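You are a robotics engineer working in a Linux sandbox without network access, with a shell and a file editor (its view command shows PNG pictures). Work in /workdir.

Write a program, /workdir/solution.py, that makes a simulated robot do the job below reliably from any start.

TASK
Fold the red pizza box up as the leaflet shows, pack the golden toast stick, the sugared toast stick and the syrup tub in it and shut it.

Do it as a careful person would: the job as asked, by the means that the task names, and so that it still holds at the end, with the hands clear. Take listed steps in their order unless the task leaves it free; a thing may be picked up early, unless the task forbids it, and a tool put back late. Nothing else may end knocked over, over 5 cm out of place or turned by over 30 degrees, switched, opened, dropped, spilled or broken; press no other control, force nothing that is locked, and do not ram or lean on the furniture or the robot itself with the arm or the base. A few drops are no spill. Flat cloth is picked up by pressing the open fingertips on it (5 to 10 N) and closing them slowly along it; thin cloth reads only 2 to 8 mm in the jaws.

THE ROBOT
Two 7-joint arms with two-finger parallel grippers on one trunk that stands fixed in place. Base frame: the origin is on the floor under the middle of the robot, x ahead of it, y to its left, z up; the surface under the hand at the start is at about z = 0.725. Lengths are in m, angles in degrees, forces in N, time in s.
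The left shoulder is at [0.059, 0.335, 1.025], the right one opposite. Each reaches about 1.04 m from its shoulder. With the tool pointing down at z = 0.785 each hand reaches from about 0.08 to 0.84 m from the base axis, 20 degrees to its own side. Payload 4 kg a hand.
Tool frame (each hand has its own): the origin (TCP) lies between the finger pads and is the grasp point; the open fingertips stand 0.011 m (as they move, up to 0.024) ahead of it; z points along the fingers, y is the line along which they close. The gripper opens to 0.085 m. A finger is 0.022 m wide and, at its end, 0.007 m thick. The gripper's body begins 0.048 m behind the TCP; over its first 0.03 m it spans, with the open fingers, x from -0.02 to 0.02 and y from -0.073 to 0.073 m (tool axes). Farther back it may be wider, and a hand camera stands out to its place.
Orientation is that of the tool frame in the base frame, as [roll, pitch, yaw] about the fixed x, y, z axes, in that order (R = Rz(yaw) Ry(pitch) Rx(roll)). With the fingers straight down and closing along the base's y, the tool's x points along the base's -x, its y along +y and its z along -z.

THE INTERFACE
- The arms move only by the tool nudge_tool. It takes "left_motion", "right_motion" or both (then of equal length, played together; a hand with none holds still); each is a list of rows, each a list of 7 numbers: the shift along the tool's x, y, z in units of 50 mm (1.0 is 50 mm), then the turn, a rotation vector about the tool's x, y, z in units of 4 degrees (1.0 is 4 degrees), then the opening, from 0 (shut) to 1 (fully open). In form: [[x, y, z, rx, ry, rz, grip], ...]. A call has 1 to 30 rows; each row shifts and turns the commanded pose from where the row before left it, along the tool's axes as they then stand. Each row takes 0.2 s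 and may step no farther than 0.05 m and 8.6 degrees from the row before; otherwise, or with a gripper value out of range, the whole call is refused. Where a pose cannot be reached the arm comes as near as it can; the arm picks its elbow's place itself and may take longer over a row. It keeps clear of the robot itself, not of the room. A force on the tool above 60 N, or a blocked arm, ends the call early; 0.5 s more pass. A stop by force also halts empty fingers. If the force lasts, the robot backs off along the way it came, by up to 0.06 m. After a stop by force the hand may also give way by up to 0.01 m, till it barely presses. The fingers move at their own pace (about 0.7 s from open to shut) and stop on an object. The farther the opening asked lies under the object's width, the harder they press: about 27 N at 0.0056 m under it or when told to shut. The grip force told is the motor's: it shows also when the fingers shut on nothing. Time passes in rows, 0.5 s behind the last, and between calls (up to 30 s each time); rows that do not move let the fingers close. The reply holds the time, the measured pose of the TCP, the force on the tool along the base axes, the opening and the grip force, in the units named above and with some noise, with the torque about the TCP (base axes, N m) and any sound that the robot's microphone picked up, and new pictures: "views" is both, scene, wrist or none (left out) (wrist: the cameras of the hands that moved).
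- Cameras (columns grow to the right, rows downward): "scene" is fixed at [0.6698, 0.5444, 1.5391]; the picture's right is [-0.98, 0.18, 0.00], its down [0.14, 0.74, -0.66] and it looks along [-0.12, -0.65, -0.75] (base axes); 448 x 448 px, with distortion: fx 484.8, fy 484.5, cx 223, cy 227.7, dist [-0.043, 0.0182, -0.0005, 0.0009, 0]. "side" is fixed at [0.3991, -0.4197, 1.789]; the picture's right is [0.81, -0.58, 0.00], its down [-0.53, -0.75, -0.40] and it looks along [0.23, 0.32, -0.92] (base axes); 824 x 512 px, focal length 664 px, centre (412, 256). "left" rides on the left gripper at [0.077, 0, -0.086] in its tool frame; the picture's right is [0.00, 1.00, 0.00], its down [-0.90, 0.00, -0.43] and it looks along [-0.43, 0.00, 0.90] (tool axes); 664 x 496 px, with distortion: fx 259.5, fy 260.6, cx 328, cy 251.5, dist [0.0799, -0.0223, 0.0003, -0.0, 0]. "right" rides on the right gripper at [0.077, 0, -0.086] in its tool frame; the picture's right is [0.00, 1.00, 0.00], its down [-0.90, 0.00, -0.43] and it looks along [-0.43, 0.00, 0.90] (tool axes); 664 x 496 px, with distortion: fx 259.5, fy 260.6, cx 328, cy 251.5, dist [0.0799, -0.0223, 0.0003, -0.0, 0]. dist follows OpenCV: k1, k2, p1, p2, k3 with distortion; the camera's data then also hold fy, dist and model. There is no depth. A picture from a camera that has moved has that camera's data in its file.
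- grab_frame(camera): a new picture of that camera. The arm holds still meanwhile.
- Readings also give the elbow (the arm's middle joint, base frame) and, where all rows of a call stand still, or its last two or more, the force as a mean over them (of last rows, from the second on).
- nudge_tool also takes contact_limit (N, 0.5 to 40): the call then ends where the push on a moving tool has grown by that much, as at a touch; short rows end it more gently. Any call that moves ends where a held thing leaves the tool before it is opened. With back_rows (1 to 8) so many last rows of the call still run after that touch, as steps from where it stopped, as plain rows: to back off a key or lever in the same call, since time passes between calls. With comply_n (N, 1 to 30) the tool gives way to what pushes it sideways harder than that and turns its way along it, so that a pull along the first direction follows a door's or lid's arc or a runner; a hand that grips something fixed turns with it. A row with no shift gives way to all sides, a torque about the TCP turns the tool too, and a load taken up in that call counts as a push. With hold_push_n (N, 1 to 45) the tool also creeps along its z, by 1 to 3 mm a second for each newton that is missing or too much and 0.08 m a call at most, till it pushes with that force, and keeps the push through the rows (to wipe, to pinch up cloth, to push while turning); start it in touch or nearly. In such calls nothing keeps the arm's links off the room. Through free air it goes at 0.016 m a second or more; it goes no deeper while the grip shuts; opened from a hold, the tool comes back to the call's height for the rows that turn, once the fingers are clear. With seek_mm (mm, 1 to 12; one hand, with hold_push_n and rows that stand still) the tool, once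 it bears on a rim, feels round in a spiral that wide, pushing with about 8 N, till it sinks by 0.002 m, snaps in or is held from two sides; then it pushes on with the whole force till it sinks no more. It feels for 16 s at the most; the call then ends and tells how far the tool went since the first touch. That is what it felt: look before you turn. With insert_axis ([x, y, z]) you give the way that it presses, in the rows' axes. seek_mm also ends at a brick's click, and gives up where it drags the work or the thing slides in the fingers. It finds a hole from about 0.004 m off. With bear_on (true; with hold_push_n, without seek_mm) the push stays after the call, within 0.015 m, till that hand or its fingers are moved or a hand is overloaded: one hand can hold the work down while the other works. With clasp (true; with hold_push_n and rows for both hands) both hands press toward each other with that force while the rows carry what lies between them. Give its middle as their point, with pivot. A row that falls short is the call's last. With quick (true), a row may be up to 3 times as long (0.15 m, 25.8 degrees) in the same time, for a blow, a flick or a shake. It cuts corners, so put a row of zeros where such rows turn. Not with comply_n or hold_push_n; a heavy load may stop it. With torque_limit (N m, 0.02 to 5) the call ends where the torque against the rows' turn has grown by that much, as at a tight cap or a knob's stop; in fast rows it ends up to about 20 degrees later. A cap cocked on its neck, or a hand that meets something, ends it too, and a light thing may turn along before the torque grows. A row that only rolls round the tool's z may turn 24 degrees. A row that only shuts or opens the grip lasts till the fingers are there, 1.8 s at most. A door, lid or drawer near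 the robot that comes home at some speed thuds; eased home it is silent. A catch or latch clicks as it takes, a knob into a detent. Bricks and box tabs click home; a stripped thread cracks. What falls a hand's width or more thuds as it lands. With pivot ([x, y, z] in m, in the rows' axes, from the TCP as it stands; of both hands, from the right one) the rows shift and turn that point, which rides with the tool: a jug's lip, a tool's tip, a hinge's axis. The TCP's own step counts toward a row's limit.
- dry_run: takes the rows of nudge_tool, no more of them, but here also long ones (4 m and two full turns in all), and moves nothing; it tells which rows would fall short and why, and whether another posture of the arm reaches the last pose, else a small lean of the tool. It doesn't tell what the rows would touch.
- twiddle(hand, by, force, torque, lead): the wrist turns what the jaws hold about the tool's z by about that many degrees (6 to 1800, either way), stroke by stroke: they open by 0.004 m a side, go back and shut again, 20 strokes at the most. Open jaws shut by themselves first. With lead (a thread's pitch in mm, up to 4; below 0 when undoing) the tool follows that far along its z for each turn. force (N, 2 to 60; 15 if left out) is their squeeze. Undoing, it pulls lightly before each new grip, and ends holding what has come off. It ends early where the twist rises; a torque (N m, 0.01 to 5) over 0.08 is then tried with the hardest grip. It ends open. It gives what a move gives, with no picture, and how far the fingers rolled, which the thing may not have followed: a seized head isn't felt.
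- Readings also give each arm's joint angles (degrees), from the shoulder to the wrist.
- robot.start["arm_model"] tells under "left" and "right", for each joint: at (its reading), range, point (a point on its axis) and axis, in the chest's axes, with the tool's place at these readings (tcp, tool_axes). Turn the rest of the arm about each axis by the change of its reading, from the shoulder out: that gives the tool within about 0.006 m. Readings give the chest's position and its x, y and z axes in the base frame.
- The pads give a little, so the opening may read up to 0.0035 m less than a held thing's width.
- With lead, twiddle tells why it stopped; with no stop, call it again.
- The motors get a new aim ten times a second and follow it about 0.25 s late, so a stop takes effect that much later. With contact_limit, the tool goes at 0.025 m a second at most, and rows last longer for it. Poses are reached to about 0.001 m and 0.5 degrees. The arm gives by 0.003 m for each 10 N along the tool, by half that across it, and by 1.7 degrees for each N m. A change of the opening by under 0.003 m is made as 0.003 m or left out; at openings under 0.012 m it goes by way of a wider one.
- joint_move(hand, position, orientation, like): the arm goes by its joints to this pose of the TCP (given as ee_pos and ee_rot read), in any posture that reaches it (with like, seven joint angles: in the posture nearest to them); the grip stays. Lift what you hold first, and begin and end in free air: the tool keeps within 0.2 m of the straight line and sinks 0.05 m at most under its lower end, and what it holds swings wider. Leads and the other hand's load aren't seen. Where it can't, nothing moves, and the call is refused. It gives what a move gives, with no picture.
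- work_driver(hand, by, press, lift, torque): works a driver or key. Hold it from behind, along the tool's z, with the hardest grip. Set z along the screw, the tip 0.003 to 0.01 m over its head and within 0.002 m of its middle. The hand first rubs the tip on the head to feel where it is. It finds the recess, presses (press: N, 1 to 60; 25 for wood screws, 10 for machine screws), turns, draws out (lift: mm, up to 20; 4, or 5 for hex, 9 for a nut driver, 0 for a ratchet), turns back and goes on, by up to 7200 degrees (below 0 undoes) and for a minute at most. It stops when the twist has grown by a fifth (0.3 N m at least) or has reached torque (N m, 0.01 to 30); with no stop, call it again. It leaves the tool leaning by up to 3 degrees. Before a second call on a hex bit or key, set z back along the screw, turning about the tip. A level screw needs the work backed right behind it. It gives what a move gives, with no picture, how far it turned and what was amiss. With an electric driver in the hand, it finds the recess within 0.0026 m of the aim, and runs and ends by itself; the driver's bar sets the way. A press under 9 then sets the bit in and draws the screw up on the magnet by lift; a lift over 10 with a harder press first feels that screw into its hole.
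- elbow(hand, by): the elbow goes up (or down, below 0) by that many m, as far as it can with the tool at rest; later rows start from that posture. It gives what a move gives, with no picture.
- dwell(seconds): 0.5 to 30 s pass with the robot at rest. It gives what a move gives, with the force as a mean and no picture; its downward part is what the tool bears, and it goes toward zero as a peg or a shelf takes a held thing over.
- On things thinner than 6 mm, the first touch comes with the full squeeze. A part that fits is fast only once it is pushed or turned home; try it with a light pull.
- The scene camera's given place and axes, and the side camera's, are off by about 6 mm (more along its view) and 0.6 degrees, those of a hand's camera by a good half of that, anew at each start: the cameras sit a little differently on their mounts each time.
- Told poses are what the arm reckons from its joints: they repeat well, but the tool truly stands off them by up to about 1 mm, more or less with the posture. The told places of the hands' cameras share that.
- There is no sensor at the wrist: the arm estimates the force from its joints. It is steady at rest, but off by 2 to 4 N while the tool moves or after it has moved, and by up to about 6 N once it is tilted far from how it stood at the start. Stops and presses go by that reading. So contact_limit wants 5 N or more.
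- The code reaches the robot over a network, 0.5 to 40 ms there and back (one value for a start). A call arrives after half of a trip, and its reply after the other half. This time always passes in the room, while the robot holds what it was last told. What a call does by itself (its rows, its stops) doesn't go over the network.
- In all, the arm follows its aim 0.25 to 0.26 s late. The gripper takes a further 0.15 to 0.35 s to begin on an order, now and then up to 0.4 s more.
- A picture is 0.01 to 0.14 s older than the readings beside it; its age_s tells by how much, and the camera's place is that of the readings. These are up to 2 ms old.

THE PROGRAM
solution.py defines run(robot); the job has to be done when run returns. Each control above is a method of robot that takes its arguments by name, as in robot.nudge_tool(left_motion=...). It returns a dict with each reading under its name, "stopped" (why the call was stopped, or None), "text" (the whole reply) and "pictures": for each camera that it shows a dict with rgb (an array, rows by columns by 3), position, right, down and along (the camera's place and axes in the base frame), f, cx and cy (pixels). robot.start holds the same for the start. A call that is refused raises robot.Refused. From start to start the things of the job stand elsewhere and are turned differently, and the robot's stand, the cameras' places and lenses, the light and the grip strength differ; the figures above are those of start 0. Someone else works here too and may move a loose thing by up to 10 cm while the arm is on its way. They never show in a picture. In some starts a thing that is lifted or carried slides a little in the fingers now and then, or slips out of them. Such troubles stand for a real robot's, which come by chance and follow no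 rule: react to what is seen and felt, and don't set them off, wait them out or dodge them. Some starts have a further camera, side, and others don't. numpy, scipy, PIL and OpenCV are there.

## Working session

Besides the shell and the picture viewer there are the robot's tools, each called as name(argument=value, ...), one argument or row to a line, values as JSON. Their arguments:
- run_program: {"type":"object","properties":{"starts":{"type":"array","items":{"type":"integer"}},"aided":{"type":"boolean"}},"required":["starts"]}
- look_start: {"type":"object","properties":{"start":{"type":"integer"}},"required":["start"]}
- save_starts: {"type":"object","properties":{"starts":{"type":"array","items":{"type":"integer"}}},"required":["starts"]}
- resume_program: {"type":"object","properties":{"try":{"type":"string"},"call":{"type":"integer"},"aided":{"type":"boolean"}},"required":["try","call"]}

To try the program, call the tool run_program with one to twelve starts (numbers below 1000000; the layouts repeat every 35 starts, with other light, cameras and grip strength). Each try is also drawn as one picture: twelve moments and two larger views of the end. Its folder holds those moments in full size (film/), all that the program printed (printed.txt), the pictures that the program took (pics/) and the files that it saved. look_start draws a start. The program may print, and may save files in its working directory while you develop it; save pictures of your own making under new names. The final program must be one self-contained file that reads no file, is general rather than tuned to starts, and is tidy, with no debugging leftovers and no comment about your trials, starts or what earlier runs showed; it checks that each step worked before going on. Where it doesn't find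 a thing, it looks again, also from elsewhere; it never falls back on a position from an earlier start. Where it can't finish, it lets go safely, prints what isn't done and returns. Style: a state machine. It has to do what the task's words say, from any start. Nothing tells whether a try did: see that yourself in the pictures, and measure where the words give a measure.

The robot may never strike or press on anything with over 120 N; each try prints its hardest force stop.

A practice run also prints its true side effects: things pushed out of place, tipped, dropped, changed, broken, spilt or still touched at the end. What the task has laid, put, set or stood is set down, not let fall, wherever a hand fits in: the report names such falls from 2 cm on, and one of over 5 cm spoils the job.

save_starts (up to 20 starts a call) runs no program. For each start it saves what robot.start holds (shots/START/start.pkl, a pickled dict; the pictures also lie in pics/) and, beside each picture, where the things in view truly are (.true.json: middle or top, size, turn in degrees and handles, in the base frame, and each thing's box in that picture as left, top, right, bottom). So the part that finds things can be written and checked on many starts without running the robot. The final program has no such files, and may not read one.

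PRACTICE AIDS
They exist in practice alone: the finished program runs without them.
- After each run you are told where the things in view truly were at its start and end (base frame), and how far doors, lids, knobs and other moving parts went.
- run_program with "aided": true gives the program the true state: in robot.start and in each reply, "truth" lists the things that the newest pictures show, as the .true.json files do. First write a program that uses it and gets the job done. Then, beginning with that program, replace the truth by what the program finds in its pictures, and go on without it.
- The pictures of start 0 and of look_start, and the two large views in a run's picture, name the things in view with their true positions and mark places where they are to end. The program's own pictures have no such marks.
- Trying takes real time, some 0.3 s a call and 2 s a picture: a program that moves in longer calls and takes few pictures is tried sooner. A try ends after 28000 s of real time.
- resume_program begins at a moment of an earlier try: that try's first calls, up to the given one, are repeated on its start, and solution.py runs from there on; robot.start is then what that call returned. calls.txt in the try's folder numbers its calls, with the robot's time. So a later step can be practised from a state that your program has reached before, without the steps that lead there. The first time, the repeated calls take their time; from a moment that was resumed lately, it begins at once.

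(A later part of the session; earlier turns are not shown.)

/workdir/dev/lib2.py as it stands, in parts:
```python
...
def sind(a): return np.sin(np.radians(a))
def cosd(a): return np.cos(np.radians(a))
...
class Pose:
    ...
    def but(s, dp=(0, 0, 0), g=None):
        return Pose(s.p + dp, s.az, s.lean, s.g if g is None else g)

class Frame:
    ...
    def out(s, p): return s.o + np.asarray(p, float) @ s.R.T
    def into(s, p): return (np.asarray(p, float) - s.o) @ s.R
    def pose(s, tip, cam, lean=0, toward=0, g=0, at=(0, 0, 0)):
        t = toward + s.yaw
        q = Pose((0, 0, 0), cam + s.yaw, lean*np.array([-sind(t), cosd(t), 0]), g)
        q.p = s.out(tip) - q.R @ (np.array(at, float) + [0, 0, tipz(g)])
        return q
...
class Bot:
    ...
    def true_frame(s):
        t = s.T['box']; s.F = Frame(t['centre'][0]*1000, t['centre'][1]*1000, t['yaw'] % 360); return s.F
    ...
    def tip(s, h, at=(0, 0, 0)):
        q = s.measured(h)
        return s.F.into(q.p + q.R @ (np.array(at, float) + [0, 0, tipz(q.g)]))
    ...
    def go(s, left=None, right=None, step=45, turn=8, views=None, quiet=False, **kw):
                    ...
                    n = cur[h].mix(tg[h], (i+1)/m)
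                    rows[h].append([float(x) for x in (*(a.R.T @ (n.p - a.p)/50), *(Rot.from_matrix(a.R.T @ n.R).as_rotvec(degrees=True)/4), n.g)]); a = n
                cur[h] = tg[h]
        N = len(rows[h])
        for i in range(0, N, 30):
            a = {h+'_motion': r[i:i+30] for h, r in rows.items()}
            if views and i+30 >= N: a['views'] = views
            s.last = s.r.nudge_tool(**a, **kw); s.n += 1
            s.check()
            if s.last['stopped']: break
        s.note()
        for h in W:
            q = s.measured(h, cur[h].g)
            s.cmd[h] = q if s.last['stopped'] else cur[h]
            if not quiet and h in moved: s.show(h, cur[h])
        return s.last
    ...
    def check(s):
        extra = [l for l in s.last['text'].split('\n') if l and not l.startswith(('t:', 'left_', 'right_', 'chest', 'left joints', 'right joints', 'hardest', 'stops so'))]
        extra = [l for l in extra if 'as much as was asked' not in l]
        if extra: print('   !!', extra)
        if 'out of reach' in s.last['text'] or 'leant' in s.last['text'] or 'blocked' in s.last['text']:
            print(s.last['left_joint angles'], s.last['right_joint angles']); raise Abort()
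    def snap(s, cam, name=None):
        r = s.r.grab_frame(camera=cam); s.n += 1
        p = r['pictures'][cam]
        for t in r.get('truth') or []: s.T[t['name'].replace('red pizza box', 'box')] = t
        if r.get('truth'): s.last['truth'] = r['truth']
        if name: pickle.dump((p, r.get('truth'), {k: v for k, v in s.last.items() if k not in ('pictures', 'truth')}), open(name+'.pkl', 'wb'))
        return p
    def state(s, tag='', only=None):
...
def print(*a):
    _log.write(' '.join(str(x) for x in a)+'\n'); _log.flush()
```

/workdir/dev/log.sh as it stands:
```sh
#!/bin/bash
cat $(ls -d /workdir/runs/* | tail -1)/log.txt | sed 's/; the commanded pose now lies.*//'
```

View /workdir/tmp/a.jpg

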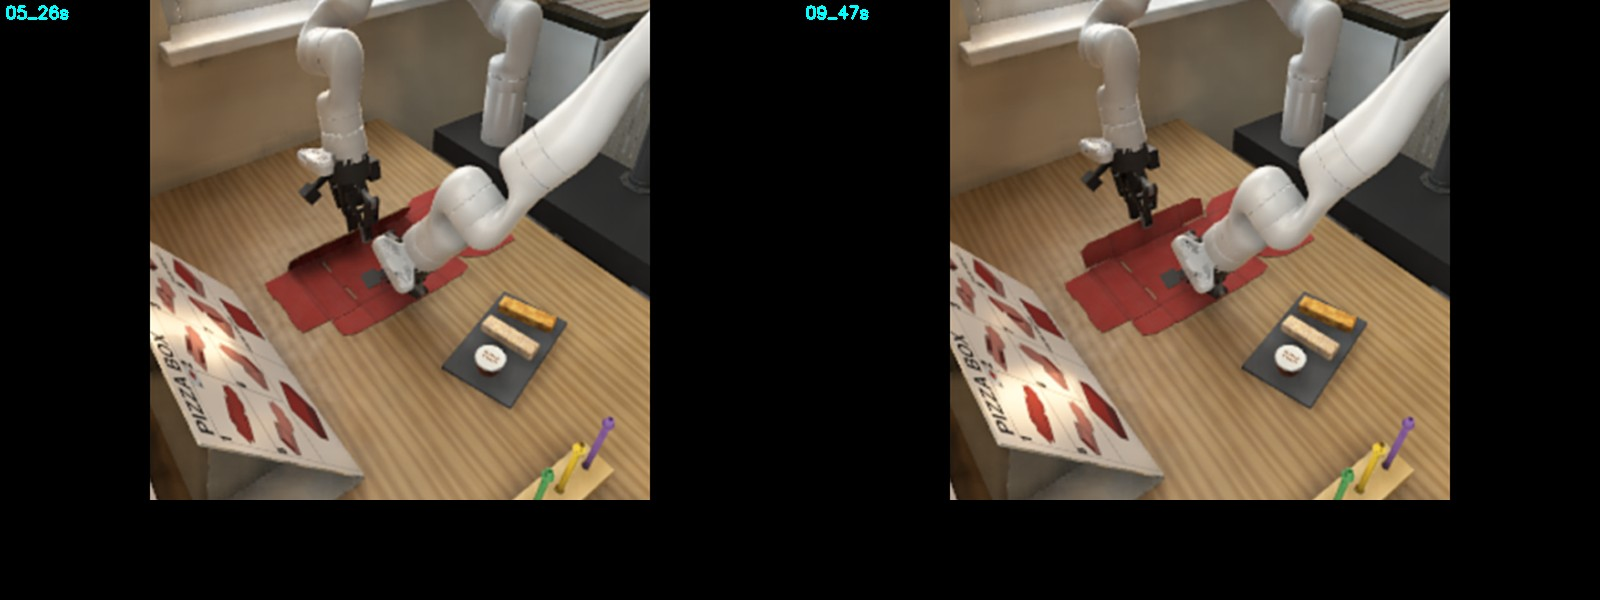

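```bash
cd /workdir; python3 - <<'E'
s=open('dev/lib2.py').read()
s=s.replace("""    def pose(s, tip, cam""","""    def sub(s, x, y, az):
        p = s.out((x, y, 0)); return Frame(p[0], p[1], s.yaw + az)
    def pose(s, tip, cam""")
s=s.replace("""            s.check()
            if s.last['stopped']: break
""","""            s.check()
            if s.last['stopped']: break
        if s.last['stopped'] and 'left the tool' in s.last['text']: print('   ?? early stop', s.last['stopped'])
""")
open('dev/lib2.py','w').write(s)
E
cat > dev/ops.py <<'E'
def outer(H, r, z, cam, lean=10, g=0.5):
    """Pose that puts the inner edge of the outer fingertip at r from the hinge, z above the table."""
    return H.pose((r, 0, z), cam, lean, 0, g, (0, np.sign(cam)*g*42.5, 0))

def pry(b, h, H, w, cam, top=55, pre=7.5, tag=None):
    P = lambda r, z: outer(H, r, z, cam)
    b.go(**{h: [P(w+8, 12), P(w+8, -1)]}, quiet=True)
    r = w - pre
    b.go(**{h: [P(r, -0.9)]*3}, step=5)
    b.go(**{h: [P(r*cosd(a), 0.6+r*sind(a)) for a in np.linspace(0, top, 12)]}); b.state('pried', tag)
    b.go(**{h: [P(w+8, w-6)]}, step=20, quiet=True)

def overfold(b, h, H, w, cam, A, tag=None, dbg=False):
    P = lambda r, z: outer(H, r, z, cam)
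    def arc(a): return P(np.interp(a, [70, 100], [w, w-11])*cosd(a)+1.5*sind(a), min(1.5+w*sind(a)-10, 1.5+(w-9)*sind(a)))
    b.go(**{h: [P(w+3, 10)]}, step=20, quiet=True)
    if dbg:
        for a in np.arange(30, A+1, 10): b.go(**{h: [arc(a)]}); b.state(a, tag)
    else: b.go(**{h: [arc(a) for a in np.arange(30, A+1, 10)]}); b.state(A, tag)
    b.go(**{h: [arc(a) for a in np.arange(A, 79, -20)]+[P(w-12, w-12), P(w-8, 80)]}, quiet=True); b.state('released', tag)

def hold(b, h, x, y, cam, lean, toward, z=-7, g=0):
    b.go(**{h: [b.F.pose((x, y, 75), cam, lean, toward, g), b.F.pose((x, y, 10), cam, lean, toward, g), b.F.pose((x, y, z), cam, lean, toward, g)]})

def up(b, h, dz=80):
    b.go(**{h: [b.cmd[h].but((0, 0, dz))]}, quiet=True)

def side(b, s):
    F = b.F
    H = F.sub(76.5*s, 15, 90-90*s); cam = -90*s
    b.go(left=[F.pose((-45*s, -20, 90), -90, 30, -90)], right=[outer(H, 59, 90, cam)], quiet=True)
    hold(b, 'left', -45*s, -20, -90, 30, -90)
    tag = 'LS LFE LBE' if s < 0 else 'RS RFE RBE'
    pry(b, 'right', H, 51, cam, tag=tag)
    overfold(b, 'right', H, 51, cam, 150, tag, dbg=s < 0)
    up(b, 'left')

def carry(b, goal, s=-1):
    F = b.F
    P = lambda F, z, g: F.pose((80*s, 15, z), -90, g=g)
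    b.go(right=[P(F, 80, 0.6), P(F, 25, 0.6), P(F, 25, 0), P(F, 25, 0)]); b.state('gripped', 'LS')
    b.go(right=[P(goal, 25, 0)], step=25, turn=5); b.state('carried', 'LS')
    b.go(right=[P(goal, 25, 0.6), P(goal, 25, 0.6), P(goal, 90, 0.6)]); b.state('let go', 'LS')
E
cat > dev/e5.py <<'E'
def main(robot):
    b = Bot(robot); F = b.true_frame(); b.state()
    b.go(left=[F.pose((0,-250,220), -90)], right=[F.pose((-100,30,200), -90, g=.5)])
    b.snap('right')
    side(b, -1)
    b.true_frame()
    b.go(left=[F.pose((0,-150,150), -90, 30, -90)], quiet=True)
    carry(b, Frame(530, -180, 180))
    b.true_frame(); b.snap('right')
    side(b, 1)
    b.snap('right'); b.state()
E
cat dev/lib2.py dev/ops.py dev/e5.py > solution.py
```

```text
(no output)
```

run_program(
  starts=[26],
  aided=true,
)

```text
start 26: the program ran to its end; ended at 55 s after 41 calls; force stops 0; side effects: none; picture: runs/017_start26/film.png
truly, at the start (base frame, m): red pizza box middle [0.563, -0.149, 0.726], turned -177.0 degrees; golden toast stick middle [0.529, 0.118, 0.743], turned -84.0 degrees; red pizza box inside top [0.563, -0.151, 0.728], turned -177.0 degrees; sugared toast stick middle [0.589, 0.12, 0.743], turned -93.0 degrees; syrup tub middle [0.654, 0.122, 0.747], turned -88.0 degrees; purple straw middle [0.62, 0.3, 0.8], turned 0.0 degrees; yellow straw middle [0.67, 0.3, 0.8], turned 0.0 degrees; red pizza box back wall middle [0.567, -0.257, 0.726], turned to -0.0 degrees (shut 90.0, open 0.0); red pizza box left back ear middle [0.669, -0.252, 0.726], turned to 0.0 degrees (shut 90.0, open 0.0); green straw middle [0.72, 0.3, 0.8], turned 0.0 degrees; red pizza box lid middle [0.572, -0.358, 0.726], turned to 0.0 degrees (shut 90.0, open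 0.0); red pizza box right back ear middle [0.465, -0.261, 0.726], turned to 0.0 degrees (shut 90.0, open 0.0); purple straw cap middle [0.605, 0.37, 0.735], turned -90.0 degrees; straw holder middle [0.67, 0.3, 0.741], turned 0.0 degrees; red pizza box left lid wing middle [0.664, -0.358, 0.726], turned to 0.0 degrees (shut 90.0, open 0.0); red pizza box left side middle [0.665, -0.145, 0.726], turned to -0.0 degrees (shut 90.0, open 0.0)
truly, at the end (base frame, m): red pizza box middle [0.566, -0.153, 0.726], turned -178.0 degrees; golden toast stick middle [0.529, 0.118, 0.743], turned -84.0 degrees; red pizza box inside top [0.566, -0.155, 0.728], turned -178.0 degrees; sugared toast stick middle [0.589, 0.12, 0.743], turned -93.0 degrees; syrup tub middle [0.654, 0.122, 0.747], turned -88.0 degrees; red pizza box right side middle [0.463, -0.157, 0.727], turned to 0.2 degrees (shut 90.0, open 0.0); red pizza box left side middle [0.668, -0.149, 0.728], turned to 4.3 degrees (shut 90.0, open 0.0); red pizza box front wall middle [0.561, -0.046, 0.727], turned to 0.0 degrees (shut 90.0, open 0.0); red pizza box left front ear middle [0.663, -0.041, 0.728], turned to 0.0 degrees (shut 90.0, open 0.0); red pizza box right back ear middle [0.468, -0.264, 0.727], turned to 0.1 degrees (shut 90.0, open 0.0); red pizza box wall top middle [0.56, -0.017, 0.727], turned to -0.0 degrees (shut 90.0, open 0.0); red pizza box right front ear middle [0.459, -0.049, 0.727], turned to 0.0 degrees (shut 90.0, open 0.0); red pizza box inner wall middle [0.559, 0.012, 0.727], turned to -0.0 degrees (shut 90.0, open 0.0); red pizza box back wall middle [0.57, -0.26, 0.727], turned to 0.0 degrees (shut 90.0, open 0.0); red pizza box left back ear middle [0.672, -0.256, 0.728], turned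 to 0.0 degrees (shut 90.0, open 0.0); red pizza box right lid wing middle [0.482, -0.369, 0.727], turned to 0.0 degrees (shut 90.0, open 0.0)
truly, parts that move: red pizza box back wall turns from 90 (shut) to 0 (open) degrees: -0 at the start, -0 to -0 on the way, 0 at the end; red pizza box left back ear turns from 90 (shut) to 0 (open) degrees: 0 at the start, 0 to 0 on the way, 0 at the end; red pizza box lid turns from 90 (shut) to 0 (open) degrees: 0 at the start, 0 to 0 on the way, -0 at the end; red pizza box right back ear turns from 90 (shut) to 0 (open) degrees: 0 at the start, 0 to 0.1 on the way, 0.1 at the end; red pizza box left lid wing turns from 90 (shut) to 0 (open) degrees: 0 at the start, 0 to 0 on the way, -0 at the end; red pizza box left side turns from 90 (shut) to 0 (open) degrees: -0 at the start, -0 to 4.3 on the way, 4.3 at the end; red pizza box left front ear turns from 90 (shut) to 0 (open) degrees: -0 at the start, -0 to -0 on the way, 0 at the end; red pizza box inner wall turns from 90 (shut) to 0 (open) degrees: 0 at the start, 0 to 0 on the way, -0 at the end
```

```bash
cd /workdir; dev/log.sh | cut -c1-150
```

```text
     box [0.563, -0.149, 0.726] -177.0 tilt 0 BW=-0 LBE=0 L=0 RBE=0 LLW=0 LS=-0
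[2] l tip [   0.2 -249.7  221.3] err [0.2 0.2 1.3] 0.1 F [-0.7 -0.5  0.4] w 0.0 q [29, 35, 8, 72, -5, 73, -114]
[2] r tip [-99.5  30.4 198.3] err [ 0.5  0.4 -1.7] 0.2 F [-0.8  0.2  0.2] w 42.3 q [3, 52, -31, 50, 24, 83, 67]
[5] l tip [ 44.7 -18.3   7.4] err [-0.3  1.6 14.3] 0.5 F [ 1.6 -3.1 20.4] w 0.0 q [24, 56, -16, 87, -31, 24, -97]
[7] r tip [-104.3   16.7    4. ] err [-5.   1.7  1.2] 0.8 F [-11.    0.4   1.2] w 44.4 q [6, 72, -29, 42, 26, 79, 67]
[8] r tip [-80.7  15.8  39.4] err [-0.2  0.7 -0.5] 0.2 F [-1.9  0.9 -0.3] w 42.3 q [5, 67, -30, 49, 25, 79, 66]
    pried box [0.563, -0.152, 0.726] -178.0 tilt 0 LS=4 LBE=0 LFE=0
[11] r tip [-100.3   16.1   19.9] err [ 0.2  1.  -0.8] 0.2 F [-1.1  0.8  0.4] w 42.3 q [6, 71, -29, 42, 25, 81, 68]
    30 box [0.563, -0.152, 0.726] -178.0 tilt 0 LS=4 LBE=0 LFE=0
[12] r tip [-95.3  16.2  27.3] err [ 0.3  1.1 -0.7] 0.2 F [-0.9  1.1  0.7] w 42.3 q [6, 70, -29, 44, 25, 81, 68]
    40 box [0.563, -0.152, 0.726] -178.0 tilt 0 LS=4 LBE=0 LFE=0
[13] r tip [-88.8  15.8  33.1] err [ 0.6  0.7 -1.1] 0.2 F [-0.2  1.3  0.4] w 42.3 q [6, 68, -29, 46, 24, 80, 67]
    50 box [0.563, -0.152, 0.726] -178.0 tilt 0 LS=4 LBE=0 LFE=0
[14] r tip [-81.7  15.4  38.2] err [ 0.6  0.3 -1.1] 0.2 F [-0.9  0.6  0.4] w 42.3 q [5, 67, -29, 48, 24, 80, 66]
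    60 box [0.563, -0.152, 0.726] -178.0 tilt 0 LS=4 LBE=0 LFE=0
[15] r tip [-74.2  16.   41.8] err [ 0.2  0.9 -1.3] 0.2 F [-1.1  1.   1.1] w 42.3 q [5, 66, -29, 51, 24, 78, 66]
    70 box [0.563, -0.152, 0.726] -178.0 tilt 0 LS=4 LBE=0 LFE=0
[16] r tip [-65.1  16.   44.3] err [ 0.2  0.9 -1.1] 0.2 F [-1.1  0.4  1.6] w 42.3 q [4, 64, -30, 54, 24, 77, 65]
    80 box [0.563, -0.152, 0.726] -178.0 tilt 0 LS=4 LBE=0 LFE=0
[17] r tip [-56.4  15.1  44.5] err [ 0.6 -0.  -1.7] 0.2 F [-1.   0.7  0.8] w 42.3 q [4, 63, -30, 57, 24, 76, 64]
    90 box [0.563, -0.152, 0.726] -178.0 tilt 0 LS=4 LBE=0 LFE=0
[18] r tip [-49.8  15.6  45.2] err [ 0.3  0.5 -0.2] 0.2 F [-0.6  0.9  0.2] w 42.3 q [4, 62, -30, 59, 24, 74, 63]
    100 box [0.563, -0.152, 0.726] -178.0 tilt 0 LS=4 LBE=0 LFE=0
[19] r tip [-43.2  15.9  42.3] err [ 0.1  0.8 -0.8] 0.2 F [-1.4  0.5  0.7] w 42.3 q [3, 62, -30, 61, 24, 73, 63]
    110 box [0.563, -0.152, 0.726] -178.0 tilt 0 LS=4 LBE=0 LFE=0
[20] r tip [-36.3  15.3  37.8] err [ 0.6  0.2 -1.5] 0.2 F [-1.1  1.6  0.9] w 42.3 q [3, 61, -30, 63, 24, 72, 62]
    120 box [0.563, -0.152, 0.726] -178.0 tilt 0 LS=4 LBE=0 LFE=0
[21] r tip [-30.7  16.   32.3] err [ 0.2  0.9 -1.9] 0.2 F [-0.4  1.4  0.9] w 42.3 q [3, 61, -30, 65, 24, 70, 62]
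    130 box [0.563, -0.152, 0.726] -178.0 tilt 0 LS=4 LBE=0 LFE=0
[22] r tip [-25.6  15.5  26.4] err [ 0.3  0.5 -1.6] 0.2 F [-1.2  1.4  1.2] w 42.3 q [3, 61, -29, 67, 24, 69, 61]
    140 box [0.563, -0.152, 0.726] -178.0 tilt 0 LS=4 LBE=0 LFE=0
[23] r tip [-21.6  16.   19.4] err [ 0.   1.  -1.3] 0.3 F [-0.2  1.7  1.3] w 42.3 q [3, 61, -29, 68, 24, 67, 61]
    150 box [0.563, -0.152, 0.726] -178.0 tilt 0 LS=4 LBE=0 LFE=0
    released box [0.563, -0.152, 0.726] -178.0 tilt 0 LS=4 LBE=0 LFE=0
[27] r tip [-80.4  15.4  23.5] err [-0.4  0.4 -1.5] 0.1 F [-2.   1.1  0.9] w 0.0 q [3, 60, -28, 68, 28, 59, 58]
    gripped box [0.563, -0.151, 0.726] -178.0 tilt 0 LS=4
[28] r tip [-45.1  46.6  23.8] err [ 0.3  1.  -1.2] 0.1 F [-1.3  0.8  1.4] w 0.0 q [-1, 55, -28, 79, 29, 53, 56]
    carried box [0.563, -0.151, 0.726] -178.0 tilt 0 LS=4
[29] r tip [-45.8  46.2  88.8] err [-0.4  0.5 -1.2] 0.1 F [-0.1  1.6  0.3] w 51.2 q [-2, 50, -30, 76, 26, 60, 58]
    let go box [0.563, -0.151, 0.726] -178.0 tilt 0 LS=4
[32] l tip [-46.4 -19.3   7.7] err [-1.3  0.5 14.6] 0.5 F [ 0.7 -2.7 15.7] w 0.0 q [23, 63, -12, 67, -26, 38, -99]
[34] r tip [104.   15.5   4.1] err [4.7 0.5 1.3] 0.7 F [7.6 1.5 8.3] w 44.0 q [15, 41, -13, 119, 44, 17, 26]
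[35] r tip [80.6 15.4 39.3] err [ 0.1  0.4 -0.6] 0.1 F [0.2 0.3 1. ] w 42.0 q [10, 38, -19, 115, 40, 25, 32]
    pried box [0.566, -0.153, 0.726] -178.0 tilt 0 RS=0 RBE=0 RFE=0
[38] r tip [21.6 15.7 19.4] err [-0.1  0.7 -1.3] 0.0 F [0.3 0.7 0.4] w 42.0 q [7, 45, -21, 104, 39, 29, 37]
    150 box [0.566, -0.153, 0.726] -178.0 tilt 0 RS=0 RBE=0 RFE=0
    released box [0.566, -0.153, 0.726] -178.0 tilt 0 RS=0 RBE=0 RFE=0
     box [0.566, -0.153, 0.726] -178.0 tilt 0 RS=0 LS=4 FW=0 LFE=0 RBE=0 WT=-0 RFE=0 IW=-0 BW=0 LBE=0 RLW=0
```

```bash
cd /workdir; head -12 runs/017_start26/calls.txt | cut -c1-100; cat > dev/e6.py <<'E'
def ang(b, n):
    for t in b.last.get('truth') or []:
        if t['name'] == 'red pizza box ' + n: return t['now']
def main(robot):
    b = Bot(robot); F = b.true_frame(); b.state()
    H = F.sub(-76.5, 15, 180)
    b.snap('right')
    variants = [('side face', lambda r, z: H.pose((r, 0, z), 0, 0, 0, 0, (-11, 0, 0)), (-11, 0, 0)),
                ('g1 lean3', lambda r, z: outer(H, r, z, 90, 4, 0.8), (0, 34, 0)),
                ('g.5 lean10', lambda r, z: outer(H, r, z, 90), (0, 21.25, 0))]
    for name, P, at in variants:
        print(name)
        b.go(right=[P(62, 40), P(62, 10), P(60, 10), P(60, -4)], quiet=True)
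        def rep():
            t = H.into(F.out(b.tip('right', at))); a = ang(b, 'left side')
            print(f'  t {b.last["t"]:.1f} r {t[0]:.1f} z {t[2]:.1f} a {a} edge z {1.5+51*sind(a):.1f} F', (np.array(b.last['right_force'])@H.R).round(1), b.last['right_gripper_width'], b.T['box']['centre'])
        rep()
        b.go(right=[P(43.5, -3)], step=5, quiet=True); rep()
        for z in (-1, 1, 3, 5, 7):
            b.go(right=[P(43.5, z)], quiet=True); rep()
        b.go(right=[P(62, 7), P(62, 40)], quiet=True); rep()
E
cat dev/lib2.py dev/ops.py dev/e6.py > solution.py
```

```text
1 6.6 s nudge_tool
2 8.4 s nudge_tool
3 8.4 s grab_frame
4 10.3 s nudge_tool
5 11.6 s nudge_tool
6 12.7 s nudge_tool
7 14.4 s nudge_tool
8 17.3 s nudge_tool
9 18.2 s nudge_tool
10 19.1 s nudge_tool
11 19.8 s nudge_tool
12 20.5 s nudge_tool
```

resume_program(
  try="runs/017_start26",
  call=5,
  aided=true,
)

```text
start 26: the program ran to its end; ended at 38 s after 25 calls; force stops 0; side effects: toast box is still touched; picture: runs/018_start26/film.png
truly, at the start (base frame, m): red pizza box middle [0.563, -0.149, 0.726], turned -177.0 degrees; golden toast stick middle [0.529, 0.118, 0.743], turned -84.0 degrees; red pizza box inside top [0.563, -0.151, 0.728], turned -177.0 degrees; sugared toast stick middle [0.589, 0.12, 0.743], turned -93.0 degrees; syrup tub middle [0.654, 0.122, 0.747], turned -88.0 degrees; purple straw middle [0.62, 0.3, 0.8], turned 0.0 degrees; yellow straw middle [0.67, 0.3, 0.8], turned 0.0 degrees; red pizza box back wall middle [0.567, -0.257, 0.726], turned to -0.0 degrees (shut 90.0, open 0.0); red pizza box left back ear middle [0.669, -0.252, 0.726], turned to 0.0 degrees (shut 90.0, open 0.0); green straw middle [0.72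, 0.3, 0.8], turned 0.0 degrees; red pizza box lid middle [0.572, -0.358, 0.726], turned to 0.0 degrees (shut 90.0, open 0.0); red pizza box right back ear middle [0.465, -0.261, 0.726], turned to 0.0 degrees (shut 90.0, open 0.0); purple straw cap middle [0.605, 0.37, 0.735], turned -90.0 degrees; straw holder middle [0.67, 0.3, 0.741], turned 0.0 degrees; red pizza box left lid wing middle [0.664, -0.358, 0.726], turned to 0.0 degrees (shut 90.0, open 0.0); red pizza box left side middle [0.665, -0.145, 0.726], turned to -0.0 degrees (shut 90.0, open 0.0)
truly, at the end (base frame, m): red pizza box middle [0.563, -0.152, 0.726], turned -178.0 degrees; golden toast stick middle [0.529, 0.118, 0.743], turned -84.0 degrees; red pizza box inside top [0.563, -0.154, 0.728], turned -178.0 degrees; sugared toast stick middle [0.589, 0.12, 0.743], turned -93.0 degrees; syrup tub middle [0.654, 0.122, 0.747], turned -88.0 degrees; red pizza box left side middle [0.665, -0.149, 0.727], turned to 0.3 degrees (shut 90.0, open 0.0); red pizza box right side middle [0.461, -0.155, 0.727], turned to 0.1 degrees (shut 90.0, open 0.0); red pizza box front wall middle [0.56, -0.045, 0.727], turned to 0.0 degrees (shut 90.0, open 0.0); red pizza box right front ear middle [0.458, -0.048, 0.727], turned to 0.0 degrees (shut 90.0, open 0.0); red pizza box left back ear middle [0.668, -0.256, 0.727], turned to 0.0 degrees (shut 90.0, open 0.0); red pizza box wall top middle [0.559, -0.016, 0.727], turned to -0.0 degrees (shut 90.0, open 0.0); red pizza box left front ear middle [0.662, -0.042, 0.727], turned to -0.0 degrees (shut 90.0, open 0.0); red pizza box inner wall middle [0.558, 0.012, 0.727], turned to -0.0 degrees (shut 90.0, open 0.0); red pizza box back wall middle [0.566, -0.259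, 0.726], turned to 0.0 degrees (shut 90.0, open 0.0); red pizza box right back ear middle [0.464, -0.262, 0.727], turned to 0.0 degrees (shut 90.0, open 0.0); red pizza box left lid wing middle [0.66, -0.362, 0.727], turned to -0.0 degrees (shut 90.0, open 0.0)
truly, parts that move: red pizza box back wall turns from 90 (shut) to 0 (open) degrees: -0 at the start, -0 to -0 on the way, 0 at the end; red pizza box left back ear turns from 90 (shut) to 0 (open) degrees: 0 at the start, 0 to 0 on the way, 0 at the end; red pizza box lid turns from 90 (shut) to 0 (open) degrees: 0 at the start, 0 to 0 on the way, 0 at the end; red pizza box right back ear turns from 90 (shut) to 0 (open) degrees: 0 at the start, 0 to 0 on the way, 0 at the end; red pizza box left lid wing turns from 90 (shut) to 0 (open) degrees: 0 at the start, 0 to 0 on the way, -0 at the end; red pizza box left side turns from 90 (shut) to 0 (open) degrees: -0 at the start, -0 to 8 on the way, 0.3 at the end; red pizza box left front ear turns from 90 (shut) to 0 (open) degrees: -0 at the start, -0 to -0 on the way, -0 at the end; red pizza box inner wall turns from 90 (shut) to 0 (open) degrees: 0 at the start, 0 to 0 on the way, -0 at the end
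```

```bash
cd /workdir; dev/log.sh | cut -c1-150
```

```text
     box [0.564, -0.15, 0.726] -178.0 tilt 0 RS=0 FW=0 RFE=0 LS=0 WT=-0 IW=-0 BW=0 LBE=0 RBE=0 LFE=-0
side face
  t 15.3 r 60.4 z -0.2 a 0.0 edge z 1.5 F [-1.6 -1.1  8.8] 0.0 [0.564, -0.15, 0.726]
  t 16.6 r 50.5 z 0.1 a -0.0 edge z 1.5 F [9.7 0.5 2.3] 0.0 [0.564, -0.151, 0.726]
  t 17.3 r 49.7 z -0.0 a 0.1 edge z 1.6 F [ 9.7 -0.5 -0.1] 0.0 [0.563, -0.151, 0.726]
  t 18.0 r 49.6 z 1.7 a 1.7 edge z 3.0 F [ 8.7 -1.4 -0.7] 0.0 [0.563, -0.151, 0.726]
  t 18.7 r 49.4 z 3.2 a 3.5 edge z 4.6 F [ 8.8 -1.4 -1. ] 0.0 [0.563, -0.151, 0.726]
  t 19.4 r 49.4 z 4.7 a 5.6 edge z 6.5 F [ 8.7 -1.2 -1. ] 0.0 [0.563, -0.151, 0.726]
  t 20.1 r 49.4 z 6.5 a 7.3 edge z 8.0 F [ 8.8 -1.3 -1.6] 0.0 [0.563, -0.151, 0.726]
  t 21.3 r 62.3 z 40.3 a 0.2 edge z 1.7 F [-1.1 -1.8 -0.5] 0.0 [0.563, -0.151, 0.726]
g1 lean3
  t 24.8 r 62.7 z -0.7 a 0.2 edge z 1.7 F [ 0.7 -1.4  5.1] 0.0692 [0.563, -0.151, 0.726]
  t 26.1 r 48.5 z -0.3 a 0.2 edge z 1.7 F [ 7.6 -1.   1.7] 0.0696 [0.563, -0.151, 0.726]
  t 26.8 r 48.5 z -0.1 a 0.4 edge z 1.9 F [ 8.4 -0.4 -0.5] 0.0696 [0.563, -0.151, 0.726]
  t 27.5 r 48.1 z 1.6 a 2.3 edge z 3.5 F [ 8.2 -0.8 -1. ] 0.0696 [0.563, -0.152, 0.726]
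  t 28.2 r 48.1 z 3.2 a 3.9 edge z 5.0 F [ 8.  -1.3 -1.1] 0.0696 [0.563, -0.152, 0.726]
  t 28.9 r 47.9 z 4.5 a 5.7 edge z 6.6 F [ 7.7 -1.3 -1.3] 0.0696 [0.563, -0.152, 0.726]
  t 29.6 r 47.6 z 6.5 a 8.0 edge z 8.6 F [ 7.3 -1.  -1.8] 0.0692 [0.563, -0.152, 0.726]
  t 30.5 r 62.9 z 39.5 a 0.3 edge z 1.8 F [-0.3 -0.6  0.1] 0.068 [0.563, -0.152, 0.726]
g.5 lean10
  t 32.0 r 62.7 z -0.2 a 0.3 edge z 1.8 F [ 1.4 -0.3  6.4] 0.0436 [0.563, -0.152, 0.726]
  t 33.3 r 48.2 z 0.7 a 0.3 edge z 1.8 F [5.9 0.4 5.4] 0.044 [0.563, -0.152, 0.726]
  t 34.0 r 47.9 z 0.8 a 0.4 edge z 1.9 F [7.4 0.9 2.2] 0.0444 [0.563, -0.152, 0.726]
  t 34.7 r 47.8 z 1.2 a 1.0 edge z 2.4 F [8.2 0.3 0.6] 0.0444 [0.563, -0.152, 0.726]
  t 35.4 r 47.7 z 2.4 a 2.4 edge z 3.6 F [7.7 0.7 0.3] 0.0444 [0.563, -0.152, 0.726]
  t 36.1 r 47.4 z 4.6 a 4.5 edge z 5.5 F [ 7.5  0.5 -0.2] 0.0444 [0.563, -0.152, 0.726]
  t 36.8 r 47.4 z 6.1 a 6.4 edge z 7.2 F [ 7.6  0.4 -0.5] 0.0444 [0.563, -0.152, 0.726]
  t 37.7 r 62.9 z 39.3 a 0.3 edge z 1.8 F [ 0.9 -1.1  0.2] 0.0428 [0.563, -0.152, 0.726]
```

```bash
cd /workdir; cat > dev/ops.py <<'E'
def ang(b, n):
    for t in b.last.get('truth') or []:
        if t['name'] == 'red pizza box ' + n: return t['now']

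def edge(H, r, z, lean=0):
    """Shut fingers, camera outward, their inward side at r from the hinge."""
    return H.pose((r, 0, z), 0, lean, 0, 0, (-11, 0, 0))

def pry(b, h, H, w, top=38, pre=6.5, tag=None):
    P = lambda r, z: edge(H, r, z)
    b.go(**{h: [P(w+8, 12), P(w+7, -2.5)]}, quiet=True)
    r = w - pre
    b.go(**{h: [P(r, -2)]}, step=5)
    b.go(**{h: [P(r*cosd(a), r*sind(a)) for a in np.linspace(0, top, 8)]}); b.state('pried', tag)
    b.go(**{h: [P(w+6, r*sind(top)-4)]}, step=20, quiet=True); b.state('sprung', tag)

def overfold(b, h, H, w, A, tag=None, dbg=False):
    P = lambda r, z: edge(H, r, z)
    def arc(a): return P(np.interp(a, [60, 100], [w-3, w-11])*cosd(a)+1.5*sind(a), min(w*sind(a)-8, 1.5+(w-11)*sind(a)))
    b.go(**{h: [P(w+5, 1)]}, step=20, quiet=True)
    if dbg:
        for a in np.arange(10, A+1, 10): b.go(**{h: [arc(a)]}); b.state(a, tag)
    else: b.go(**{h: [arc(a) for a in np.arange(10, A+1, 10)]}); b.state(A, tag)
    b.go(**{h: [arc(a) for a in np.arange(A, 79, -20)]+[P(w-20, w-12), P(w-16, 80)]}, quiet=True); b.state('released', tag)

def hold(b, h, x, y, cam, lean, toward, z=-7, g=0):
    b.go(**{h: [b.F.pose((x, y, 75), cam, lean, toward, g), b.F.pose((x, y, 10), cam, lean, toward, g), b.F.pose((x, y, z), cam, lean, toward, g)]})

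def up(b, h, dz=80):
    b.go(**{h: [b.cmd[h].but((0, 0, dz))]}, quiet=True)

def side(b, s):
    F = b.F
    H = F.sub(76.5*s, 10, 90-90*s)
    b.go(left=[F.pose((-45*s, -15, 90), -90, 30, -90)], right=[edge(H, 59, 90)], quiet=True)
    hold(b, 'left', -45*s, -15, -90, 30, -90)
    tag = 'LS LFE LBE' if s < 0 else 'RS RFE RBE'
    pry(b, 'right', H, 51, tag=tag)
    overfold(b, 'right', H, 51, 150, tag, dbg=s < 0)
    up(b, 'left')

def carry(b, goal, s=-1):
    F = b.F
    P = lambda F, z, g: F.pose((80*s, 15, z), -90, g=g)
    b.go(right=[P(F, 80, 0.6), P(F, 25, 0.6), P(F, 25, 0), P(F, 25, 0)]); b.state('gripped', 'LS')
    b.go(right=[P(goal, 25, 0)], step=25, turn=5); b.state('carried', 'LS')
    b.go(right=[P(goal, 25, 0.6), P(goal, 25, 0.6), P(goal, 90, 0.6)]); b.state('let go', 'LS')
E
cat dev/lib2.py dev/ops.py dev/e5.py > solution.py
```

```text
(no output)
```

run_program(
  starts=[26],
  aided=true,
)

```text
start 26: the program ran to its end; ended at 58 s after 43 calls; force stops 0; side effects: none; picture: runs/019_start26/film.png
truly, at the start (base frame, m): red pizza box middle [0.563, -0.149, 0.726], turned -177.0 degrees; golden toast stick middle [0.529, 0.118, 0.743], turned -84.0 degrees; red pizza box inside top [0.563, -0.151, 0.728], turned -177.0 degrees; sugared toast stick middle [0.589, 0.12, 0.743], turned -93.0 degrees; syrup tub middle [0.654, 0.122, 0.747], turned -88.0 degrees; purple straw middle [0.62, 0.3, 0.8], turned 0.0 degrees; yellow straw middle [0.67, 0.3, 0.8], turned 0.0 degrees; red pizza box back wall middle [0.567, -0.257, 0.726], turned to -0.0 degrees (shut 90.0, open 0.0); red pizza box left back ear middle [0.669, -0.252, 0.726], turned to 0.0 degrees (shut 90.0, open 0.0); green straw middle [0.72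, 0.3, 0.8], turned 0.0 degrees; red pizza box lid middle [0.572, -0.358, 0.726], turned to 0.0 degrees (shut 90.0, open 0.0); red pizza box right back ear middle [0.465, -0.261, 0.726], turned to 0.0 degrees (shut 90.0, open 0.0); purple straw cap middle [0.605, 0.37, 0.735], turned -90.0 degrees; straw holder middle [0.67, 0.3, 0.741], turned 0.0 degrees; red pizza box left lid wing middle [0.664, -0.358, 0.726], turned to 0.0 degrees (shut 90.0, open 0.0); red pizza box left side middle [0.665, -0.145, 0.726], turned to -0.0 degrees (shut 90.0, open 0.0)
truly, at the end (base frame, m): red pizza box middle [0.565, -0.153, 0.726], turned -178.0 degrees; golden toast stick middle [0.529, 0.118, 0.743], turned -84.0 degrees; red pizza box inside top [0.565, -0.155, 0.728], turned -178.0 degrees; sugared toast stick middle [0.589, 0.12, 0.743], turned -93.0 degrees; syrup tub middle [0.654, 0.122, 0.747], turned -88.0 degrees; red pizza box right side middle [0.463, -0.156, 0.727], turned to 0.2 degrees (shut 90.0, open 0.0); red pizza box left side middle [0.667, -0.15, 0.727], turned to 0.1 degrees (shut 90.0, open 0.0); red pizza box front wall middle [0.561, -0.046, 0.727], turned to 0.0 degrees (shut 90.0, open 0.0); red pizza box left front ear middle [0.663, -0.042, 0.727], turned to 0.0 degrees (shut 90.0, open 0.0); red pizza box right back ear middle [0.466, -0.263, 0.727], turned to 0.1 degrees (shut 90.0, open 0.0); red pizza box wall top middle [0.561, -0.017, 0.727], turned to -0.0 degrees (shut 90.0, open 0.0); red pizza box right front ear middle [0.459, -0.049, 0.727], turned to 0.0 degrees (shut 90.0, open 0.0); red pizza box back wall middle [0.568, -0.26, 0.727], turned to 0.0 degrees (shut 90.0, open 0.0); red pizza box inner wall middle [0.56, 0.012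, 0.727], turned to -0.0 degrees (shut 90.0, open 0.0); red pizza box left back ear middle [0.67, -0.256, 0.727], turned to 0.1 degrees (shut 90.0, open 0.0); red pizza box right lid wing middle [0.479, -0.368, 0.727], turned to 0.0 degrees (shut 90.0, open 0.0)
truly, parts that move: red pizza box back wall turns from 90 (shut) to 0 (open) degrees: -0 at the start, -0 to -0 on the way, 0 at the end; red pizza box left back ear turns from 90 (shut) to 0 (open) degrees: 0 at the start, 0 to 0.1 on the way, 0.1 at the end; red pizza box lid turns from 90 (shut) to 0 (open) degrees: 0 at the start, 0 to 0 on the way, -0 at the end; red pizza box right back ear turns from 90 (shut) to 0 (open) degrees: 0 at the start, 0 to 0.1 on the way, 0.1 at the end; red pizza box left lid wing turns from 90 (shut) to 0 (open) degrees: 0 at the start, 0 to 0 on the way, -0 at the end; red pizza box left side turns from 90 (shut) to 0 (open) degrees: -0 at the start, -0 to 10 on the way, 0.1 at the end; red pizza box left front ear turns from 90 (shut) to 0 (open) degrees: -0 at the start, -0 to -0 on the way, 0 at the end; red pizza box inner wall turns from 90 (shut) to 0 (open) degrees: 0 at the start, 0 to 0 on the way, -0 at the end
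```

```bash
cd /workdir; dev/log.sh | cut -c1-150
```

```text
     box [0.563, -0.149, 0.726] -177.0 tilt 0 BW=-0 LBE=0 L=0 RBE=0 LLW=0 LS=-0
[2] l tip [   0.2 -249.7  221.3] err [0.2 0.2 1.3] 0.1 F [-0.7 -0.5  0.4] w 0.0 q [29, 35, 8, 72, -5, 73, -114]
[2] r tip [-99.5  30.4 198.3] err [ 0.5  0.4 -1.7] 0.2 F [-0.8  0.2  0.2] w 42.3 q [3, 52, -31, 50, 24, 83, 67]
[5] l tip [ 44.2 -13.6   7.4] err [-0.8  1.3 14.3] 0.5 F [ 2.8 -3.7 20.9] w 0.0 q [25, 56, -16, 86, -31, 23, -97]
[7] r tip [-137.9   11.5    0.3] err [-5.5  1.4  2.3] 1.0 F [-9.9  0.2  1.2] w 0.0 q [11, 66, -12, 52, 13, 62, -19]
[8] r tip [-122.2   10.4   26.8] err [ 0.4  0.4 -0.6] 0.2 F [-1.2  0.8 -0.4] w 0.0 q [11, 62, -12, 55, 12, 64, -19]
    pried box [0.562, -0.152, 0.726] -178.0 tilt 0 LS=0 LBE=0 LFE=0
    sprung box [0.563, -0.152, 0.726] -178.0 tilt 0 LS=0 LBE=0 LFE=0
[11] r tip [-137.5   10.4    1.8] err [-2.2  0.4  1. ] 0.5 F [-5.5 -0.9  0.8] w 0.0 q [11, 66, -12, 51, 12, 63, -18]
    10 box [0.563, -0.152, 0.726] -178.0 tilt 0 LS=2 LBE=0 LFE=0
[12] r tip [-136.3   10.7    9.1] err [-2.9  0.6 -0.3] 0.7 F [-6.9  0.5 -1. ] w 0.0 q [11, 65, -12, 52, 12, 64, -18]
    20 box [0.562, -0.152, 0.726] -178.0 tilt 0 LS=10 LBE=0 LFE=0
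[13] r tip [-129.6   10.5   16.8] err [ 0.3  0.5 -0.7] 0.2 F [-0.   1.7  0.2] w 0.0 q [11, 64, -12, 53, 12, 64, -19]
    30 box [0.562, -0.152, 0.726] -179.0 tilt 0 LS=0 LBE=0 LFE=0
[14] r tip [-124.5   10.    24.3] err [ 0.8 -0.1 -0.5] 0.2 F [ 0.3  0.8 -0.4] w 0.0 q [11, 63, -12, 54, 12, 64, -19]
    40 box [0.562, -0.152, 0.726] -179.0 tilt 0 LS=0 LBE=0 LFE=-0
[15] r tip [-119.2   10.6   30.2] err [ 0.4  0.5 -0.9] 0.2 F [-0.   1.2  0.9] w 0.0 q [11, 62, -12, 56, 12, 64, -19]
    50 box [0.562, -0.152, 0.726] -179.0 tilt 0 LS=0 LBE=0 LFE=-0
[16] r tip [-112.5   10.5   35.8] err [ 0.3  0.5 -0.3] 0.1 F [-0.3  0.6  0.6] w 0.0 q [11, 60, -12, 58, 12, 63, -19]
    60 box [0.562, -0.152, 0.726] -179.0 tilt 0 LS=0 LBE=0 LFE=-0
[17] r tip [-104.1   10.3   39.1] err [0.5 0.3 0. ] 0.2 F [-0.5  0.9 -0.4] w 0.0 q [11, 59, -12, 60, 12, 62, -20]
    70 box [0.562, -0.152, 0.726] -179.0 tilt 0 LS=0 LBE=0 LFE=-0
[18] r tip [-95.9  10.2  39.8] err [ 0.7  0.1 -1.1] 0.2 F [-0.1  1.  -0.5] w 0.0 q [11, 58, -12, 63, 12, 61, -20]
    80 box [0.562, -0.152, 0.726] -179.0 tilt 0 LS=0 LBE=0 LFE=-0
[19] r tip [-89.   10.   41.3] err [-0.  -0.  -0.2] 0.2 F [-0.8  0.3 -0.2] w 0.0 q [11, 57, -12, 65, 12, 60, -20]
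    90 box [0.562, -0.152, 0.726] -179.0 tilt 0 LS=0 LBE=0 LFE=-0
[20] r tip [-81.2  10.4  40.2] err [ 0.9  0.4 -0.7] 0.1 F [-0.4  1.2  0.3] w 0.0 q [11, 56, -12, 67, 12, 58, -21]
    100 box [0.562, -0.152, 0.726] -179.0 tilt 0 LS=0 LBE=0 LFE=-0
[21] r tip [-75.1  10.1  38.9] err [ 0.2  0.  -0.2] 0.2 F [-0.8  0.7  0.7] w 0.0 q [11, 55, -12, 69, 12, 57, -21]
    110 box [0.562, -0.152, 0.726] -179.0 tilt 0 LS=0 LBE=0 LFE=-0
[22] r tip [-68.4  10.2  36. ] err [ 0.4  0.2 -0.1] 0.2 F [-0.2  0.8  0.5] w 0.0 q [11, 55, -12, 71, 12, 56, -22]
    120 box [0.562, -0.152, 0.726] -179.0 tilt 0 LS=0 LBE=0 LFE=-0
[23] r tip [-62.6  10.8  30.8] err [ 0.3  0.8 -0.3] 0.1 F [-0.4  0.7  1.1] w 0.0 q [11, 54, -12, 72, 12, 54, -22]
    130 box [0.562, -0.152, 0.726] -179.0 tilt 0 LS=0 LBE=0 LFE=-0
[24] r tip [-57.2  10.3  24. ] err [ 0.6  0.2 -0.8] 0.1 F [-0.6  1.6  1.2] w 0.0 q [11, 54, -12, 74, 12, 53, -22]
    140 box [0.562, -0.152, 0.726] -179.0 tilt 0 LS=0 LBE=0 LFE=-0
[25] r tip [-53.3  10.4  16.7] err [ 0.3  0.4 -0.8] 0.1 F [0.1 1.6 1.2] w 0.0 q [11, 55, -12, 75, 12, 52, -22]
    150 box [0.562, -0.152, 0.726] -179.0 tilt 0 LS=0 LBE=0 LFE=-0
    released box [0.562, -0.152, 0.726] -179.0 tilt 0 LS=0 LBE=0 LFE=-0
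[29] r tip [-79.6  15.7  23.5] err [ 0.5  0.7 -1.5] 0.2 F [-2.2  0.2  1.5] w 0.0 q [2, 60, -30, 69, 30, 59, 56]
    gripped box [0.562, -0.152, 0.726] -179.0 tilt 0 LS=0
[30] r tip [-47.   44.3  23.6] err [ 0.3  0.4 -1.4] 0.3 F [-0.8 -0.1  1.6] w 0.0 q [-2, 55, -30, 79, 31, 53, 54]
    carried box [0.562, -0.152, 0.726] -179.0 tilt 0 LS=0
[31] r tip [-46.7  44.3  89.1] err [ 0.6  0.4 -0.9] 0.2 F [-0.3  1.  -0.5] w 51.6 q [-3, 51, -33, 76, 29, 61, 56]
    let go box [0.562, -0.152, 0.726] -179.0 tilt 0 LS=0
[34] l tip [-46.1 -12.8   7.5] err [-1.   2.  14.4] 0.6 F [ 1.8 -3.5 17.6] w 0.0 q [23, 64, -12, 65, -26, 39, -100]
[36] r tip [136.8   9.4   0. ] err [ 4.7 -0.6  2. ] 0.3 F [8.9 0.2 9.9] w 0.0 q [-6, 52, -47, 114, 59, 42, 104]
[37] r tip [123.3  10.1  27. ] err [ 0.7  0.1 -0.4] 0.1 F [-0.3 -0.3 -0.8] w 0.0 q [-9, 50, -50, 111, 54, 46, 108]
    pried box [0.565, -0.153, 0.726] -178.0 tilt 0 RS=0 RBE=0 RFE=0
    sprung box [0.565, -0.153, 0.726] -178.0 tilt 0 RS=0 RBE=0 RFE=0
[40] r tip [54.3 10.4 16.8] err [ 0.7  0.4 -0.7] 0.0 F [-0.9 -0.4  1.2] w 0.0 q [-9, 56, -49, 98, 53, 52, 117]
    150 box [0.565, -0.154, 0.726] -178.0 tilt 0 RS=0 RBE=0 RFE=0
    released box [0.565, -0.154, 0.726] -178.0 tilt 0 RS=0 RBE=0 RFE=0
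     box [0.565, -0.153, 0.726] -178.0 tilt 0 RS=0 LS=0 FW=0 LFE=0 RBE=0 WT=-0 RFE=0 BW=0 IW=-0 LBE=0 RLW=0
```

```bash
cd /workdir; ls runs/019_start26/pics runs/013_start24/pics | head -40; python3 - <<'E'
import cv2,glob,numpy as np
a=cv2.imread(sorted(glob.glob('runs/019_start26/pics/*right*.png'))[1]); b=cv2.imread(sorted(glob.glob('runs/019_start26/pics/*right*.png'))[-1])
f=lambda im: cv2.resize(np.clip((im[150:400,200:460]/255.)**0.55*255,0,255).astype(np.uint8),None,fx=3,fy=3,interpolation=cv2.INTER_CUBIC)
cv2.imwrite('tmp/a.jpg',np.hstack([f(a),f(b)]))
E
```

```text
runs/013_start24/pics:
000_left.json
000_left.png
000_right.json
000_right.png
000_scene.json
000_scene.png
000_side.json
000_side.png
003_right.json
003_right.png
032_right.json
032_right.png

runs/019_start26/pics:
000_left.json
000_left.png
000_right.json
000_right.png
000_scene.json
000_scene.png
000_side.json
000_side.png
004_right.json
004_right.png
039_right.json
039_right.png
053_right.json
053_right.png
```

View /workdir/tmp/a.jpg

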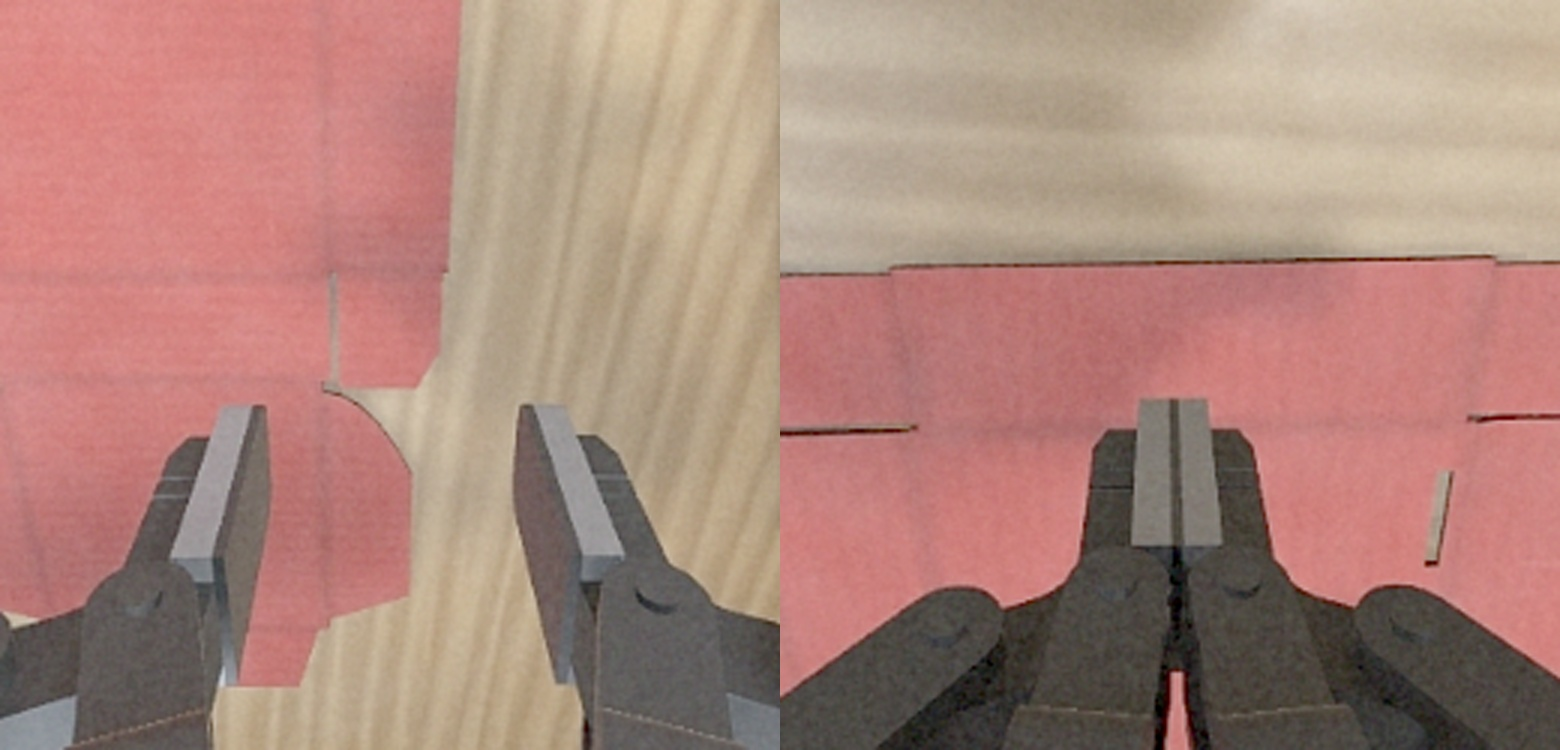

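```bash
cd /workdir; cat > dev/e6.py <<'E'
def main(robot):
    b = Bot(robot); F = b.true_frame(); b.state()
    H = F.sub(-76.5, 10, 180)
    b.snap('right')
    variants = [('side pre6.5', 0, 6.5), ('side pre 4', 0, 4), ('side lean in', -12, 6.5), ('side lean out', 12, 6.5)]
    at = (-11, 0, 0)
    for name, lean, pre in variants:
        print(name)
        dz = max(0, 22*sind(lean))
        P = lambda r, z: edge(H, r, z+dz, lean)
        b.go(right=[P(62, 40), P(62, 10), P(60, 10), P(60, -3)], quiet=True)
        def rep():
            t = H.into(F.out(b.tip('right', at))); a = ang(b, 'left side')
            print(f'  r {t[0]:.1f} z {t[2]:.1f} a {a} h {t[2]-51*sind(a):.1f} pen {51-np.hypot(t[0],t[2]):.1f} F', (np.array(b.last['right_force'])@H.R).round(1))
            return a
        r = 51-pre
        b.go(right=[P(r, -2)], step=5, quiet=True); rep()
        for a in (6, 9, 12, 15, 18, 22, 26):
            b.go(right=[P(r*cosd(a), r*sind(a))], quiet=True, step=3)
            if rep() < a-6: break
        b.go(right=[P(62, r*sind(a)), P(62, 40)], quiet=True); rep()
E
cat dev/lib2.py dev/ops.py dev/e6.py > solution.py
```

```text
(no output)
```

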